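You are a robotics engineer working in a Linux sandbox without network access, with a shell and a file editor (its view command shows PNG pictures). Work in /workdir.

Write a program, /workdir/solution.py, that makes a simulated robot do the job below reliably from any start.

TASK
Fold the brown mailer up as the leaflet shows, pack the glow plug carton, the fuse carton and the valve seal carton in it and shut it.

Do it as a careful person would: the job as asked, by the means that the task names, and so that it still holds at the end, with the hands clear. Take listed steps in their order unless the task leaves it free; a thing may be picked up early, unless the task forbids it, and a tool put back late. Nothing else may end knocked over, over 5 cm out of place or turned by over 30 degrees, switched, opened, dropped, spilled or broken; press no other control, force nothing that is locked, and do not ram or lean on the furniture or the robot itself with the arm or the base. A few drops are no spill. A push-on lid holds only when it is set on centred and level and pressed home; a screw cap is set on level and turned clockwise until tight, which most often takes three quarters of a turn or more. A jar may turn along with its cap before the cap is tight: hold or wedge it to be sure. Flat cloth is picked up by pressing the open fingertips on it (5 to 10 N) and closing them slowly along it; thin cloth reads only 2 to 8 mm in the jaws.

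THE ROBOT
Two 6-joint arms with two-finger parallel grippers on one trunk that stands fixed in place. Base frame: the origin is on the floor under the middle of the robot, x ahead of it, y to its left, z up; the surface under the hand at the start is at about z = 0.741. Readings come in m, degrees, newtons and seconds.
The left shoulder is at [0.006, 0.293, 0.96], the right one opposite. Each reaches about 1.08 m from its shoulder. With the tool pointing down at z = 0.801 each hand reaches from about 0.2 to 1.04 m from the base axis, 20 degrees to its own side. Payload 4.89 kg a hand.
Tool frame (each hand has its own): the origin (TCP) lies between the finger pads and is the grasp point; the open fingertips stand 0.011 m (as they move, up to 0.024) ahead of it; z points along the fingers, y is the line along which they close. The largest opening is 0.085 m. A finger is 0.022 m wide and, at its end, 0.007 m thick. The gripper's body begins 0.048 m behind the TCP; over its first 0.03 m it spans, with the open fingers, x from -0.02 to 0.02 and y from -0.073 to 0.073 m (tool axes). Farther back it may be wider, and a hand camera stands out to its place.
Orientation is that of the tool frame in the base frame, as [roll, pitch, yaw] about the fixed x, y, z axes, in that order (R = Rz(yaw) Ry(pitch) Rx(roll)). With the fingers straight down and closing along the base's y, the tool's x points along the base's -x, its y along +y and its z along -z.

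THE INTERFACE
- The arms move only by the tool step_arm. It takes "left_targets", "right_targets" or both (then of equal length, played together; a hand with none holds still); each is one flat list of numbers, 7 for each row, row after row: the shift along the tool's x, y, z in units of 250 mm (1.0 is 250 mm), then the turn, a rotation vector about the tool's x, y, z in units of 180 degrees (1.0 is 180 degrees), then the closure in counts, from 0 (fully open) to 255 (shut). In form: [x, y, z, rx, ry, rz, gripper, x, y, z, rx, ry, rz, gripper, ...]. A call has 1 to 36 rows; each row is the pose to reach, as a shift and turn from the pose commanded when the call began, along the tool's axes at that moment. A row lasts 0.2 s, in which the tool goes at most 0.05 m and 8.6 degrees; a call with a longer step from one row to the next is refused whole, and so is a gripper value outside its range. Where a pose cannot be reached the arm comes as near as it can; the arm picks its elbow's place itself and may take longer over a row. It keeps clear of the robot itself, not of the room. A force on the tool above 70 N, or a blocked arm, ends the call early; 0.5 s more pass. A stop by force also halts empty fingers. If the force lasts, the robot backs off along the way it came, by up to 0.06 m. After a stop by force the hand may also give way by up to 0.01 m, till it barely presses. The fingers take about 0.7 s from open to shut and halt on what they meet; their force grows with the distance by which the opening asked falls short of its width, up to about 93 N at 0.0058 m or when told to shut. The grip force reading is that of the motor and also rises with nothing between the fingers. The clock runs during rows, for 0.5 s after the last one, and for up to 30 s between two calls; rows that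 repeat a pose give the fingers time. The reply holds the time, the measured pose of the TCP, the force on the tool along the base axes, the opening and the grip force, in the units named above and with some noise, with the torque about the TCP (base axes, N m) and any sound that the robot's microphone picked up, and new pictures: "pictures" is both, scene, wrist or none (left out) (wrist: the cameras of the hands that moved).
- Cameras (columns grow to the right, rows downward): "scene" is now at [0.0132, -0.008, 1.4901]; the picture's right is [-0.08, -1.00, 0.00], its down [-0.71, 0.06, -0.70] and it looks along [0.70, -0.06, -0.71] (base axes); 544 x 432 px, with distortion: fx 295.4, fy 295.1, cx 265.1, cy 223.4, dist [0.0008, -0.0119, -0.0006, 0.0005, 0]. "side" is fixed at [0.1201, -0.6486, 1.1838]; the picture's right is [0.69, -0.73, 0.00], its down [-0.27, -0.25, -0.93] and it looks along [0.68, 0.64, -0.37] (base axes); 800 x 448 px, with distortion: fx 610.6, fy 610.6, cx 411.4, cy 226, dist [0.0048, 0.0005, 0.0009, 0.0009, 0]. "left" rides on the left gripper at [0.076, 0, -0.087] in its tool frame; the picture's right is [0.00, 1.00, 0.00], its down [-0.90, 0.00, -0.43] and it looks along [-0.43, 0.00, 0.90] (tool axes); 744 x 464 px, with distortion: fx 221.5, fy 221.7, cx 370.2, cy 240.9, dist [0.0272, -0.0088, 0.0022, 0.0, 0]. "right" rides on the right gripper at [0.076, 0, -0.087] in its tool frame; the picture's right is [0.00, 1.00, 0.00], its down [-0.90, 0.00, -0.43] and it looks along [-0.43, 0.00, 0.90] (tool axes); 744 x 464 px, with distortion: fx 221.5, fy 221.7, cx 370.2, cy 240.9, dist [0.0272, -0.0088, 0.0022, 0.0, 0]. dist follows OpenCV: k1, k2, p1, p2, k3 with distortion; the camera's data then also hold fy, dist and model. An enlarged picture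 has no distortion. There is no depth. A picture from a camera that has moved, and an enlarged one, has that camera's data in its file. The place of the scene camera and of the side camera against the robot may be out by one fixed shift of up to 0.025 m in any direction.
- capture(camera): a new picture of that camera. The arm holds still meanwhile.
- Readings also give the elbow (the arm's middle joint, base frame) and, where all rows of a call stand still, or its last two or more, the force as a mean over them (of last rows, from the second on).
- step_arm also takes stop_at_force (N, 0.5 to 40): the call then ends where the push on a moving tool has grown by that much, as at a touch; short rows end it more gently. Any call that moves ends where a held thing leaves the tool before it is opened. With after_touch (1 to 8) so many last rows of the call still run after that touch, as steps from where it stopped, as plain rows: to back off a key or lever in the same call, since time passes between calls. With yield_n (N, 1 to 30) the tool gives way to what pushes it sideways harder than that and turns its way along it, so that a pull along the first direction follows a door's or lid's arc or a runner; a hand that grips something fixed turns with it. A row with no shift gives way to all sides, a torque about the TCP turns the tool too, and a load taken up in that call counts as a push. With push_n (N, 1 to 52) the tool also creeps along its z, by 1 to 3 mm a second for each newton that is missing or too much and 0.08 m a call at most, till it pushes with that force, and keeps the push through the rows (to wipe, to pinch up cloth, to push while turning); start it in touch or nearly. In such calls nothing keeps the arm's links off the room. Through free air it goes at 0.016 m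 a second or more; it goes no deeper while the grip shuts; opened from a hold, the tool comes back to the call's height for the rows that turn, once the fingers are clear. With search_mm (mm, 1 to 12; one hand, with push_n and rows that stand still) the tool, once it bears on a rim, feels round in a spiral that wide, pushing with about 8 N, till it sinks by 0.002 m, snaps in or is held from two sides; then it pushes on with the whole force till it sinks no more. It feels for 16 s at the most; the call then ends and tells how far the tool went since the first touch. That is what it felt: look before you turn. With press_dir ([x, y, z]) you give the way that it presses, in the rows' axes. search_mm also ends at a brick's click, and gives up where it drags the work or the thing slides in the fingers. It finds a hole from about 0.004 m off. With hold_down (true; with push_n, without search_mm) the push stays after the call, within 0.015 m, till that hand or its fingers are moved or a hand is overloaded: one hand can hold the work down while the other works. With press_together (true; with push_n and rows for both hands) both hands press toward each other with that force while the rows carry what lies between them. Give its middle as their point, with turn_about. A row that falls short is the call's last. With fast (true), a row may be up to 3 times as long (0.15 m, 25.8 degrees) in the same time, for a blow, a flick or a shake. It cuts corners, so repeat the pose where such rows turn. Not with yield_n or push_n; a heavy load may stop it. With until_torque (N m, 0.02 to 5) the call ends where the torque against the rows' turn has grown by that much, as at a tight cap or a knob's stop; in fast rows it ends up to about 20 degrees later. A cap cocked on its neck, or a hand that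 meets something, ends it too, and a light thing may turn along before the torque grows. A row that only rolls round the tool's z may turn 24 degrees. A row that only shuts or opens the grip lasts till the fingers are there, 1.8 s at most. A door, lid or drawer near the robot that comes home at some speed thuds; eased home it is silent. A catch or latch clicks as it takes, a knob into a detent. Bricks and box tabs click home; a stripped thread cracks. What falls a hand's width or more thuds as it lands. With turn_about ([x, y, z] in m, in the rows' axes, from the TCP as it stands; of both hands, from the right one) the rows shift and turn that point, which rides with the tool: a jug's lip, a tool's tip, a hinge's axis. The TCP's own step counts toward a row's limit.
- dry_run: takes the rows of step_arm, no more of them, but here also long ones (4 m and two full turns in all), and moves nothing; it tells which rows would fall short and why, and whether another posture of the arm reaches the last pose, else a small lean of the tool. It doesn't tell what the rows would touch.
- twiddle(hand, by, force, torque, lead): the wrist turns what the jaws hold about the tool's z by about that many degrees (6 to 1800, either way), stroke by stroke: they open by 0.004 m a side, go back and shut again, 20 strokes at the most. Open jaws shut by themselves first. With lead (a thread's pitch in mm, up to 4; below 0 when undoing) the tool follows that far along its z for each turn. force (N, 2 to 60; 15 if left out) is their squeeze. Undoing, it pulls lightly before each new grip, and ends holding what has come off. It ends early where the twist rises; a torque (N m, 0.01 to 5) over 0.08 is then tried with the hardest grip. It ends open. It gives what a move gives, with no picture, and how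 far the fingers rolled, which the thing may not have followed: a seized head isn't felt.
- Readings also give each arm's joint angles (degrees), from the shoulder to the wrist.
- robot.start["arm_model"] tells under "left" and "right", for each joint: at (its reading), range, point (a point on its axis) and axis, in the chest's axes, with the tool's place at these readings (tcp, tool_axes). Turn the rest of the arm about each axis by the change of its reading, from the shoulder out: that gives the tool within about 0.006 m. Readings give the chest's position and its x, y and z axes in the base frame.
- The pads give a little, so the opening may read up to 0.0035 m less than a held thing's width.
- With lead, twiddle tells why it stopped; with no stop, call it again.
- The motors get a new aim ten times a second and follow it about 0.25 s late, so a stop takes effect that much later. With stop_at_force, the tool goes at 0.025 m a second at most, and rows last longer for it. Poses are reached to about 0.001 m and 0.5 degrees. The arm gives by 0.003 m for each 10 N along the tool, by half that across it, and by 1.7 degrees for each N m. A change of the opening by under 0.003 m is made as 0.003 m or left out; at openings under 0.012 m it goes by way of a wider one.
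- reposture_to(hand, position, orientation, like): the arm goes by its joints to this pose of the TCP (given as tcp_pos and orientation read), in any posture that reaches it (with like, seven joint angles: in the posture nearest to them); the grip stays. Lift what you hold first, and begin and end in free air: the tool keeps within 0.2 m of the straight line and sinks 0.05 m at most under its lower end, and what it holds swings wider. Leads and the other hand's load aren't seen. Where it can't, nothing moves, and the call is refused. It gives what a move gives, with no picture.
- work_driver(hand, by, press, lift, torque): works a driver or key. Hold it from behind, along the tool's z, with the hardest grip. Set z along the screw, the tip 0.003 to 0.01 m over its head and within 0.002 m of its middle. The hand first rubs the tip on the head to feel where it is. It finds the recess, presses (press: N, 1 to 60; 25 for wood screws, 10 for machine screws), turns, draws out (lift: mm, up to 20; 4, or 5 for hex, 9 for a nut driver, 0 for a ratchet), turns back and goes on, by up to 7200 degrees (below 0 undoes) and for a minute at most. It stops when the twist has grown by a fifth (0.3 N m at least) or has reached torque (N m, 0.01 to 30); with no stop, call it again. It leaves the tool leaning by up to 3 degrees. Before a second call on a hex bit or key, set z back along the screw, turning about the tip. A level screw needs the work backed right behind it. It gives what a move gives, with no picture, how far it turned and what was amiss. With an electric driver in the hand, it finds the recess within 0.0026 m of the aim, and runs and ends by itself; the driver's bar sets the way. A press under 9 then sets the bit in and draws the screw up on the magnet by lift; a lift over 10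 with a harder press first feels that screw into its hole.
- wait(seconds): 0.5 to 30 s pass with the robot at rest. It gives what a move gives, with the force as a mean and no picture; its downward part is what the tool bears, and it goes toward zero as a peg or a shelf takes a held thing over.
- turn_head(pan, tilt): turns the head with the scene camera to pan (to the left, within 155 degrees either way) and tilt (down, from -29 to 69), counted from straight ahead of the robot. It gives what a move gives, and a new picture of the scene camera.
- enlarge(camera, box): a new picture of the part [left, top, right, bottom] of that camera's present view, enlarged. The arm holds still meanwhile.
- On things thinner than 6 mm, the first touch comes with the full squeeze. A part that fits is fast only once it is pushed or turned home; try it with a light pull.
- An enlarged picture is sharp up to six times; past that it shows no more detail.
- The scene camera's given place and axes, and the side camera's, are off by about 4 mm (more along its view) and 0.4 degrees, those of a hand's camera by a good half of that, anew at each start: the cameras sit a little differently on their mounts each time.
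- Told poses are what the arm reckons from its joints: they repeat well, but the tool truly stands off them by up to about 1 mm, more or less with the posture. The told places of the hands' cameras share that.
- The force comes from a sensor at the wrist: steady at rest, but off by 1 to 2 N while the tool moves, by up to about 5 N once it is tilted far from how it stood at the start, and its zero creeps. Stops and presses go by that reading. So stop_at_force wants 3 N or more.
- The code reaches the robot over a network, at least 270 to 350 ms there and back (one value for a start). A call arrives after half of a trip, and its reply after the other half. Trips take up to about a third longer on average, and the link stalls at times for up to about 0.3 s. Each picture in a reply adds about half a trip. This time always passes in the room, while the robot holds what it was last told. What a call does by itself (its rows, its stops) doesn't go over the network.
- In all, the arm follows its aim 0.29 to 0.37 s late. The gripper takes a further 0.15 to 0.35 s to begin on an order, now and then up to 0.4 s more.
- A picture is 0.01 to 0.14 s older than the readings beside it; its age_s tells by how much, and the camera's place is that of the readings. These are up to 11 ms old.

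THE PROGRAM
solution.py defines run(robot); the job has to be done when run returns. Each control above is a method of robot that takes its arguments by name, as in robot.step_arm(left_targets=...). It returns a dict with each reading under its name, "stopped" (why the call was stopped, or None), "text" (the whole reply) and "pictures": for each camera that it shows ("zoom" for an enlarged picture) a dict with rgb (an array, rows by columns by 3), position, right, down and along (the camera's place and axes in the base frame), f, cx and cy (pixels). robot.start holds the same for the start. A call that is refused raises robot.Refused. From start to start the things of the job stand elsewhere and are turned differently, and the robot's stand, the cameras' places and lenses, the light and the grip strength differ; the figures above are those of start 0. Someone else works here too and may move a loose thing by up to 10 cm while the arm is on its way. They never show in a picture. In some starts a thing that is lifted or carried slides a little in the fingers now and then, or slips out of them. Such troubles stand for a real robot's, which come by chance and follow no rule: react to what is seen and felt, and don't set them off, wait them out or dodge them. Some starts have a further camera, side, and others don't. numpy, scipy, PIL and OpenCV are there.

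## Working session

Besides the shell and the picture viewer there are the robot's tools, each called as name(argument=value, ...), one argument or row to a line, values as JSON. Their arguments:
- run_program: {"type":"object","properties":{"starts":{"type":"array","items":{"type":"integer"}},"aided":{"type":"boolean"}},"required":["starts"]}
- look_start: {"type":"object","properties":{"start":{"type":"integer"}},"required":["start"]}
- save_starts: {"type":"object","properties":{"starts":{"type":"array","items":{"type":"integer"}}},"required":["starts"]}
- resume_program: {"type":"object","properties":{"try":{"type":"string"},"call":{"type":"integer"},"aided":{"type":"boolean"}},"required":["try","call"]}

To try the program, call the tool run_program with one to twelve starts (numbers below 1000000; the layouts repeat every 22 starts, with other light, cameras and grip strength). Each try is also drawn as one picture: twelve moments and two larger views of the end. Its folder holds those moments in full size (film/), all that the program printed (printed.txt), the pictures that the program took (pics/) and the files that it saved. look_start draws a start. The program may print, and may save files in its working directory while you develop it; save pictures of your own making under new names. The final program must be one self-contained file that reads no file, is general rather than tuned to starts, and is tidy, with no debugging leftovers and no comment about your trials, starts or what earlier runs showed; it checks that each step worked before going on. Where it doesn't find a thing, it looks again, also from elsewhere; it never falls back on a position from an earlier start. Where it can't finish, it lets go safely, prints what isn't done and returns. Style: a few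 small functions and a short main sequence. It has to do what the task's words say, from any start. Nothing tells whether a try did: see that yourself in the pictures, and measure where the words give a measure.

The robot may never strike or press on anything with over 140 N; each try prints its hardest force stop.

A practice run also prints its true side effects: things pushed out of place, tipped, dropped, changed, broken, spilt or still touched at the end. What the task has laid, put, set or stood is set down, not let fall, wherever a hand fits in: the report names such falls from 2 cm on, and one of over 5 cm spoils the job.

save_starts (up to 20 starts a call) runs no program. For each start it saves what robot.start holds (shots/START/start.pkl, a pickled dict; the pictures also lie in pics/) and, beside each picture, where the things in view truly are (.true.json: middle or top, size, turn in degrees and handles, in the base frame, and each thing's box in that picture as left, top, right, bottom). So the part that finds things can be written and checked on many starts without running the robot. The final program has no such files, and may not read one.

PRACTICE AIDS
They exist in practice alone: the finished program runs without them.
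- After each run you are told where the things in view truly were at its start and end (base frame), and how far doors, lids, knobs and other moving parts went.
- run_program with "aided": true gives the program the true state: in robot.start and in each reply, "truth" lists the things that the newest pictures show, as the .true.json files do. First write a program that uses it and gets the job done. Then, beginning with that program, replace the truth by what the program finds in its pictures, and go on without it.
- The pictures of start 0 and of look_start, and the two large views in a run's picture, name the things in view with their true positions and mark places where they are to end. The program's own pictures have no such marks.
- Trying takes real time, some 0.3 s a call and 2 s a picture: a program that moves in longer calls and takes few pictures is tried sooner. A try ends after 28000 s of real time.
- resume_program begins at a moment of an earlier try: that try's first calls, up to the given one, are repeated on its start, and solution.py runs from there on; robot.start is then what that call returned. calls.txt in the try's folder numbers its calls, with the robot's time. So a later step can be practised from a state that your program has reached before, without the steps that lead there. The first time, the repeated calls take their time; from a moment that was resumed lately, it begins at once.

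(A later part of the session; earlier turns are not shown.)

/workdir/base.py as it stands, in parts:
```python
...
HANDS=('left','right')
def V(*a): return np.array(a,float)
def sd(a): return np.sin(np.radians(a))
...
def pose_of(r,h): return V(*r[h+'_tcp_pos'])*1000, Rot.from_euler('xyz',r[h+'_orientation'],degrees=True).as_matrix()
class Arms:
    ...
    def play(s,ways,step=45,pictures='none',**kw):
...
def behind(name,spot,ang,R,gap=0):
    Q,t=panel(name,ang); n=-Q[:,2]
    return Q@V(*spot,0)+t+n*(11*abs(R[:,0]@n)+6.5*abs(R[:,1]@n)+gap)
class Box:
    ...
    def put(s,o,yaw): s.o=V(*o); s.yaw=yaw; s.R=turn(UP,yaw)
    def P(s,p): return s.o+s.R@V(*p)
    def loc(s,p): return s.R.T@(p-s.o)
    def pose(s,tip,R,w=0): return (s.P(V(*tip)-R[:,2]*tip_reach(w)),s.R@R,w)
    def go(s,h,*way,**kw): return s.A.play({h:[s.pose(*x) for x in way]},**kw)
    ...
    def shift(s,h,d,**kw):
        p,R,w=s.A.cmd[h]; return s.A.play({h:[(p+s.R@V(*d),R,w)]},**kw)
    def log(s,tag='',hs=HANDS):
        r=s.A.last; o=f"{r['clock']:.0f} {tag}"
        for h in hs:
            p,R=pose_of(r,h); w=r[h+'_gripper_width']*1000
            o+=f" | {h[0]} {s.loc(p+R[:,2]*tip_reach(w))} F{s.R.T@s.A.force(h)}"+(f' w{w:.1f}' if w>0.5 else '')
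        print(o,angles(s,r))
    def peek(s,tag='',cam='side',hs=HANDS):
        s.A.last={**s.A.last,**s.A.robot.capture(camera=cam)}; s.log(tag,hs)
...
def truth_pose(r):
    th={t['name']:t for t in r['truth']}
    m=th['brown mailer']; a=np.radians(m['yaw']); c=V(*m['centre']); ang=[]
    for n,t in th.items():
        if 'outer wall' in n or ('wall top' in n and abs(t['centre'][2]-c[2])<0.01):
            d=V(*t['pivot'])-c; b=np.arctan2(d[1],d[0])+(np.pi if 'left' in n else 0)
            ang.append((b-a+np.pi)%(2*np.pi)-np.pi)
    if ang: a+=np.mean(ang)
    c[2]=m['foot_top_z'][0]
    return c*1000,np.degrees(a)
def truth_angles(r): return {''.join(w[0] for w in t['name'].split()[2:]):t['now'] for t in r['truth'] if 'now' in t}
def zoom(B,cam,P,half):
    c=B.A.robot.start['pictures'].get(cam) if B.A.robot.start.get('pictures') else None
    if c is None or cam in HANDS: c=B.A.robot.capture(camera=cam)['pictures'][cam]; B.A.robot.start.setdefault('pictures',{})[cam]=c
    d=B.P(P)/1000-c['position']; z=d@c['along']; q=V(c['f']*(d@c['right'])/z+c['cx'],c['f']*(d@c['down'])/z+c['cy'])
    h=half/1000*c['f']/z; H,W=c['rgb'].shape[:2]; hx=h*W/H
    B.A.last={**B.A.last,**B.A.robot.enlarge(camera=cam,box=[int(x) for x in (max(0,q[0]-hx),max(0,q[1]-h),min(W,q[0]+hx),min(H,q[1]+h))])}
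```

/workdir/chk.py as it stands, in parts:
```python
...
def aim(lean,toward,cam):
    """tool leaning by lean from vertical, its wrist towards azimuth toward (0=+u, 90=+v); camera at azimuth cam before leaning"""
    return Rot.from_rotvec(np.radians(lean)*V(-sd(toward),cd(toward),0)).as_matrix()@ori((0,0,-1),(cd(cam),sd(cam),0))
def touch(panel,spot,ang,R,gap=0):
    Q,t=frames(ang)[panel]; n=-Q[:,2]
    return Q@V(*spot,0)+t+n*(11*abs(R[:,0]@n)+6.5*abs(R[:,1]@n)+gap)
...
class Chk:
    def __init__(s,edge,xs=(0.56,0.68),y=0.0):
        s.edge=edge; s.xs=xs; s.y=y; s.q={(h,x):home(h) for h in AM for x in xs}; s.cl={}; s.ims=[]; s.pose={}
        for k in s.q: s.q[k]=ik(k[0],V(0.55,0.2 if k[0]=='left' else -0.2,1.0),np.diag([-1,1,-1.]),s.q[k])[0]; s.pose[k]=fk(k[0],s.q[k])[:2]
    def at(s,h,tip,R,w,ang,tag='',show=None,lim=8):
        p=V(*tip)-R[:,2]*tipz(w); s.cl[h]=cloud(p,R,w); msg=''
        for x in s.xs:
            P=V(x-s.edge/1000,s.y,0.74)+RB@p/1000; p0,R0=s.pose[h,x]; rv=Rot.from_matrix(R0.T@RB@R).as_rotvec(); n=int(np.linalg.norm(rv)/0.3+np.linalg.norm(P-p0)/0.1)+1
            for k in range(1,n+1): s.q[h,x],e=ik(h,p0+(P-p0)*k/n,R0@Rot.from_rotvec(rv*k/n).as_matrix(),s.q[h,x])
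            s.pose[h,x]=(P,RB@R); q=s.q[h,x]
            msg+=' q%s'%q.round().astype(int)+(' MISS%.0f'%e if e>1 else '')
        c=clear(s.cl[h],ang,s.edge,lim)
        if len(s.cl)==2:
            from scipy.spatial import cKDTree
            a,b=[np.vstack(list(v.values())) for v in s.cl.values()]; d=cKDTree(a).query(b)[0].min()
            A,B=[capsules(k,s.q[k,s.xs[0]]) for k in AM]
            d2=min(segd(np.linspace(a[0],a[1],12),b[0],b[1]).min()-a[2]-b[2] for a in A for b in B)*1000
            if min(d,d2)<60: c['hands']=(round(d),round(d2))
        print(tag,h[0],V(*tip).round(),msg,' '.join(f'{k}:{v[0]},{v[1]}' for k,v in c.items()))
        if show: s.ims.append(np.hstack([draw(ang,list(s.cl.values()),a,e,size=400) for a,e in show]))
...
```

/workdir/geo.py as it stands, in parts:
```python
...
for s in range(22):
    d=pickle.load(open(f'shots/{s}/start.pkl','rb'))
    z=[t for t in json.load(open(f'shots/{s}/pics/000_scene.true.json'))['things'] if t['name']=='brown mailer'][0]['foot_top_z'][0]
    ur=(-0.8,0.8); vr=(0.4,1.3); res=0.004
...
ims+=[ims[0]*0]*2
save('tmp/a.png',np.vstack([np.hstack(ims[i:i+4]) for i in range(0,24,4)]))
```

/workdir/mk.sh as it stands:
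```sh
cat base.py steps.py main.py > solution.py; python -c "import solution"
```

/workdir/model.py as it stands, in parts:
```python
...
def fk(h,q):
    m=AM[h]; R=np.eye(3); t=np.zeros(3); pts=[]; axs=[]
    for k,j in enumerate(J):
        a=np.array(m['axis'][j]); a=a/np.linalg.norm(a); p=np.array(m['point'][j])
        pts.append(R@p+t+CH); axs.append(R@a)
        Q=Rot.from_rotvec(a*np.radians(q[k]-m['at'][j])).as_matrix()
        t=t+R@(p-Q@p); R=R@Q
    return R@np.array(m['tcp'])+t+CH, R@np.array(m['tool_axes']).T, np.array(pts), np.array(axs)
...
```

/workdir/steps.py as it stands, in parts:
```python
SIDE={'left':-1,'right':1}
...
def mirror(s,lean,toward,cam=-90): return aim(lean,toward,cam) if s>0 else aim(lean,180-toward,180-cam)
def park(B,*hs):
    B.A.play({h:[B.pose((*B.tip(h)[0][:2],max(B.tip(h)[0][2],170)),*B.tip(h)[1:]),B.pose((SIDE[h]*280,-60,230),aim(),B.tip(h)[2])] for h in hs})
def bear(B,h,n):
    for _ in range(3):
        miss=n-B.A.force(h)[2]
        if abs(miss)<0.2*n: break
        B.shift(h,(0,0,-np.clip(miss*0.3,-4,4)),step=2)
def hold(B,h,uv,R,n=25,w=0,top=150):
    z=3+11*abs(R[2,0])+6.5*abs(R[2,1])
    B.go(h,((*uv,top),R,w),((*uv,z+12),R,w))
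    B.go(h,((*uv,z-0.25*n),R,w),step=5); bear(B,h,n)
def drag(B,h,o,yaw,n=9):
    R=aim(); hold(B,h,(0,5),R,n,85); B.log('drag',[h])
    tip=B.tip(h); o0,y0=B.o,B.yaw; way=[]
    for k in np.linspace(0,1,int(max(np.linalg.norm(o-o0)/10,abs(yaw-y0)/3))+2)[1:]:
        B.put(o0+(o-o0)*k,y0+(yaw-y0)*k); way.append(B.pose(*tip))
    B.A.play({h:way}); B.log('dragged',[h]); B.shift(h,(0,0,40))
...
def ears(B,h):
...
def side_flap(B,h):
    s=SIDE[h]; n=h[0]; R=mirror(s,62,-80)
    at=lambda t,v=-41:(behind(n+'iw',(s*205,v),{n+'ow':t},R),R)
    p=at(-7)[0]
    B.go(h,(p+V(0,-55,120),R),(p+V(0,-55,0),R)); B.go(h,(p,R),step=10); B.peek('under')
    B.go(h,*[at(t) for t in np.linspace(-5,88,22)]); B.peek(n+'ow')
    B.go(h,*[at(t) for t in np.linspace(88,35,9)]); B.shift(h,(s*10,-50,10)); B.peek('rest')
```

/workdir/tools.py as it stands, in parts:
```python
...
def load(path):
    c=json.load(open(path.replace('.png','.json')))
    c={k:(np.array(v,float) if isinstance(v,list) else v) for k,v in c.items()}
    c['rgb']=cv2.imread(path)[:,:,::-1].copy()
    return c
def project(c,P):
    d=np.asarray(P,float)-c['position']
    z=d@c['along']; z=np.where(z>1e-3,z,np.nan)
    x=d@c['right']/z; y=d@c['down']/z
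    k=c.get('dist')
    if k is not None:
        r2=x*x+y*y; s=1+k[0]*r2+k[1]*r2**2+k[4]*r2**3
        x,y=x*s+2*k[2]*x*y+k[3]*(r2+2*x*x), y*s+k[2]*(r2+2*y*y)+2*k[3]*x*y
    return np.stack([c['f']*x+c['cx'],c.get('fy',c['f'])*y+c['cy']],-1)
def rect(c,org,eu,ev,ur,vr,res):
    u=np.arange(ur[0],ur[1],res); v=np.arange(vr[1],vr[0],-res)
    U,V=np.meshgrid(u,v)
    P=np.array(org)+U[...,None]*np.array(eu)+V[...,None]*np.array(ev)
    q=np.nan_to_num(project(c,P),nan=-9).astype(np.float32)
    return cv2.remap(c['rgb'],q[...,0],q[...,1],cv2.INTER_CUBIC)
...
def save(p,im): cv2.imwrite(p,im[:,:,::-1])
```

```bash
cd /workdir; tail -5 runs/014_start6/calls.txt | cut -c1-150; cat >> steps.py <<'E'
def slide(B,h,dv):
    bear(B,h,8); B.shift(h,(0,dv,0),step=8); B.put(B.P((0,dv,0)),B.yaw); bear(B,h,25)
def resume(robot,yaw=None):
    robot.start={**robot.start,**robot.wait(seconds=0.5),**robot.capture(camera='side')}
    A=Arms(robot); B=Box(A,*truth_pose(robot.start)); B.ang=truth_angles(robot.start); return A,B
def sync(A):
    for h in HANDS: A.cmd[h]=pose_of(A.last,h)+(A.cmd[h][2],)
def retruth(B,tag=''):
    B.peek(tag,hs=[]); o,y=truth_pose(B.A.last); o[2]=B.o[2]; B.put(o,y); B.ang.update(truth_angles(B.A.last))
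E
cat > main.py <<'E'
def run(robot):
    A,B=resume(robot); B.shift('right',(0,0,20)); sync(A)
    hold(B,'right',(35,8),mirror(1,15,-10),8,top=25)
    ex=587-0.026*B.o[1]; slide(B,'right',ex+25-B.o[0]); retruth(B,'slid')
    ears(B,'left'); side_flap(B,'left'); park(B,'left'); B.shift('right',(0,0,30)); park(B,'right'); retruth(B)
    hold(B,'left',(-35,8),mirror(-1,15,-10)); retruth(B)
    ears(B,'right'); side_flap(B,'right'); park(B,'right'); slide(B,'left',60); B.shift('left',(0,0,30)); park(B,'left'); retruth(B)
    zoom(B,'scene',(0,0,50),200)
E
sh mk.sh
```

```text
45 77.4 s capture
46 80.3 s step_arm
47 81.5 s step_arm
48 81.8 s capture
49 85.8 s step_arm
```

resume_program(
  try="runs/014_start6",
  call=49,
  aided=true,
)

```text
start 6: the program ran to its end; ended at 231 s after 77 calls; force stops 0; side effects: none; picture: runs/015_start6/film.png
truly, at the start (base frame, m): brown mailer middle [0.735, 0.075, 0.734], turned -86.0 degrees; glow plug carton middle [0.943, 0.32, 0.741], turned -5.0 degrees; brown mailer inside top [0.739, 0.076, 0.735], turned -86.0 degrees; fuse carton middle [0.864, -0.173, 0.741], turned 132.0 degrees; valve seal carton middle [0.694, -0.278, 0.741], turned 106.0 degrees; brown mailer left front ear middle [0.637, 0.189, 0.734], turned to -0.0 degrees (shut 90.0, open 0.0); brown mailer right inner wall middle [0.749, -0.132, 0.734], turned to 0.0 degrees (shut 90.0, open 0.0); brown mailer left inner wall middle [0.721, 0.283, 0.734], turned to 0.0 degrees (shut 90.0, open 0.0); brown mailer left wall top middle [0.723, 0.246, 0.734], turned to 0.0 degrees (shut 90.0, open 0.0); brown mailer left outer wall middle [0.726, 0.208, 0.734], turned to -0.0 degrees (shut 90.0, open 0.0); brown mailer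 right wall top middle [0.746, -0.095, 0.734], turned to 0.0 degrees (shut 90.0, open 0.0); brown mailer front wall middle [0.644, 0.069, 0.734], turned to 0.0 degrees (shut 90.0, open 0.0); brown mailer right outer wall middle [0.744, -0.057, 0.734], turned to -0.0 degrees (shut 90.0, open 0.0); brown mailer right front ear middle [0.653, -0.05, 0.734], turned to -0.0 degrees (shut 90.0, open 0.0); brown mailer left back ear middle [0.816, 0.201, 0.734], turned to 0.0 degrees (shut 90.0, open 0.0); brown mailer right back ear middle [0.832, -0.038, 0.734], turned to 0.0 degrees (shut 90.0, open 0.0)
truly, at the end (base frame, m): brown mailer middle [0.674, 0.076, 0.734], turned -88.0 degrees; glow plug carton middle [0.943, 0.32, 0.741], turned -5.0 degrees; brown mailer inside top [0.678, 0.076, 0.735], turned -88.0 degrees; fuse carton middle [0.864, -0.173, 0.741], turned 132.0 degrees; valve seal carton middle [0.694, -0.278, 0.741], turned 106.0 degrees; brown mailer left inner wall middle [0.666, 0.277, 0.757], turned to 0.0 degrees (shut 90.0, open 0.0); brown mailer right front ear middle [0.608, -0.046, 0.764], turned to 0.7 degrees (shut 90.0, open 0.0); brown mailer left front ear middle [0.599, 0.194, 0.764], turned to 0.7 degrees (shut 90.0, open 0.0); brown mailer left wall top middle [0.668, 0.246, 0.736], turned to 33.6 degrees (shut 90.0, open 0.0); brown mailer left lid wing middle [0.798, 0.194, 0.835], turned to 3.0 degrees (shut 90.0, open 0.0); brown mailer right inner wall middle [0.682, -0.132, 0.734], turned to -0.1 degrees (shut 90.0, open 0.0); brown mailer left back ear middle [0.726, 0.18, 0.775], turned to 75.0 degrees (shut 90.0, open 0.0); brown mailer left outer wall middle [0.669, 0.209, 0.734], turned to 0.2 degrees (shut 90.0, open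 0.0); brown mailer right wall top middle [0.681, -0.094, 0.734], turned to -0.5 degrees (shut 90.0, open 0.0); brown mailer right outer wall middle [0.679, -0.057, 0.734], turned to 0.3 degrees (shut 90.0, open 0.0); brown mailer right back ear middle [0.734, -0.023, 0.775], turned to 75.5 degrees (shut 90.0, open 0.0)
truly, parts that move: brown mailer left front ear turns from 90 (shut) to 0 (open) degrees: -0 at the start, -0 to 5.7 on the way, 0.7 at the end; brown mailer right inner wall turns from 90 (shut) to 0 (open) degrees: 0 at the start, -0.1 to 0 on the way, -0.1 at the end; brown mailer left inner wall turns from 90 (shut) to 0 (open) degrees: 0 at the start, -0.1 to 0 on the way, 0 at the end; brown mailer left wall top turns from 90 (shut) to 0 (open) degrees: 0 at the start, -0.1 to 33.8 on the way, 33.6 at the end; brown mailer left outer wall turns from 90 (shut) to 0 (open) degrees: -0 at the start, -0 to 0.6 on the way, 0.2 at the end; brown mailer right wall top turns from 90 (shut) to 0 (open) degrees: 0 at the start, -0.8 to 0 on the way, -0.5 at the end; brown mailer front wall turns from 90 (shut) to 0 (open) degrees: 0 at the start, -3.8 to 124.6 on the way, 63.9 at the end; brown mailer right outer wall turns from 90 (shut) to 0 (open) degrees: -0 at the start, -0 to 0.7 on the way, 0.3 at the end
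.1] M[1. 1. 2.] -1 t0 bw=55 fw=64 l=-1 lbe=142 llw=3
116 rest | l [-160.5   52.1  126.3] F[-0.1  0.3 -0.8] | r [34.2  9.3  3.1] F[ 3.2 -0.1 21.3] M[1. 1. 2.] -1 t0 bw=55 fw=64 l=-1 lbe=75 llw=3
127 lfe | l [-65.1 -53.6  57.8] F[-0.4 -1.8  1.5] | r [33.9 10.1  2.9] F[ 1.9  2.  21.2] M[0. 2. 2.] -1 t0 bw=55 fw=103 l=-1 lbe=75 lfe=2
131 rest | l [-160.4  -50.4  128.2] F[-0.  -0.3 -1.4] | r [33.2 10.2  2.9] F[ 0.5  2.6 20.3] M[0. 3. 2.] -2 t0 bw=55 fw=64 l=-1 lbe=75
   ! ["left hand out of reach, approached as far as the arm can: row 7 (row 7: the arm would meet the robot's body; short by 0.005 m and 3.0 degrees)"]
138 under | l [-202.1  -41.   -22.1] F[-1.8  2.8  0.9] | r [33.3 10.1  2.9] F[ 0.5  1.7 21.1] M[0. 3. 2.] -2 t0 bw=55 fw=64 l=-1
144 low | l [-110.5  -40.8  108.3] F[-2.6  3.   0.2] | r [33.2 10.2  2.9] F[ 0.1  2.  20.7] M[0. 3. 2.] -3 t0 bw=55 fw=64 l=-1 lbe=75 lfe=1 lwt=34
   ! ['left hand out of reach, approached as far as the arm can: row 2 (row 2: joint 4 at its end (1 is at the shoulder); short by 0.009 m and 0.0 degrees)']
148 rest | l [-200.9  -82.4   61.1] F[-1.7  3.3  0.4] | r [33.2 10.1  2.9] F[ 0.2  1.7 20.8] M[0. 3. 2.] -3 t0 bw=55 fw=64 l=-1 lbe=75 lfe=1 lwt=34
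156  M[ 1. -0.  2.] -3 t0 lfe=1 llw=3 lwt=34
164  M[-0.  2.  2.] -0 t0 bw=55 fw=64 l=-1 lbe=75 lfe=1 llw=3 lwt=34
175 rbe | l [-37.2   9.2   3.6] F[-5.1  0.4 23.6] | r [64.  62.7 53.3] F[ 1.  -0.8 -1.8] M[-2.  3.  2.] 1 t0 bw=54 fw=64 lbe=75 lfe=1 lwt=34 rbe=142 rlw=42
180 rest | l [-36.7   9.1   3.5] F[-3.5  0.  23.4] | r [160.4  58.3 126.1] F[-0.9 -0.  -3. ] M[-1.  3.  2.] 1 t0 bw=53 fw=64 lbe=75 lfe=1 lwt=34 rbe=76 rlw=42
191 rfe | l [-36.4   9.3   3.4] F[-3.4  0.5 23.9] | r [ 65.6 -54.4  56.8] F[ 0.5 -0.3  0.5] M[-1.  3.  2.] 1 t0 bw=53 fw=102 lbe=75 lfe=1 lwt=34 rbe=76 rfe=2
196 rest | l [-35.6   9.4   3.3] F[-1.8  1.3 23.9] | r [161.1 -51.6 128.3] F[-0.1 -0.3 -2. ] M[-0.  4.  2.] 3 t0 bw=53 fw=64 lbe=75 lfe=1 llw=3 lwt=34 rbe=76 rfe=1
201 under | l [-35.6   9.4   3.3] F[-0.6  1.5 22.9] | r [203.  -40.6 -23. ] F[ 2.2 -1.  -1.9] M[-0.  4.  2.] 3 t0 bw=53 fw=64 lbe=75 lfe=1 lwt=34 rfe=1
207 row | l [-35.5   9.6   3.4] F[-0.4  1.8 22.8] | r [110.5 -40.8 108. ] F[ 2.4 -0.8 -2.2] M[-0.  4.  2.] 3 t0 bw=53 fw=64 lbe=75 lfe=1 lwt=34 rbe=76 rfe=1 row=1 rwt=-1
212 rest | l [-35.5   9.5   3.3] F[-0.8  2.2 23.3] | r [203.4 -90.5  62.1] F[ 1.8 -1.  -2.2] M[-0.  4.  2.] 3 t0 bw=53 fw=64 lbe=75 lfe=1 lwt=34 rbe=76 rfe=1 rwt=-1
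229  M[0. 1. 2.] 3 t0 lbe=75 lfe=1 llw=3 lwt=34 rbe=76 rfe=1
```

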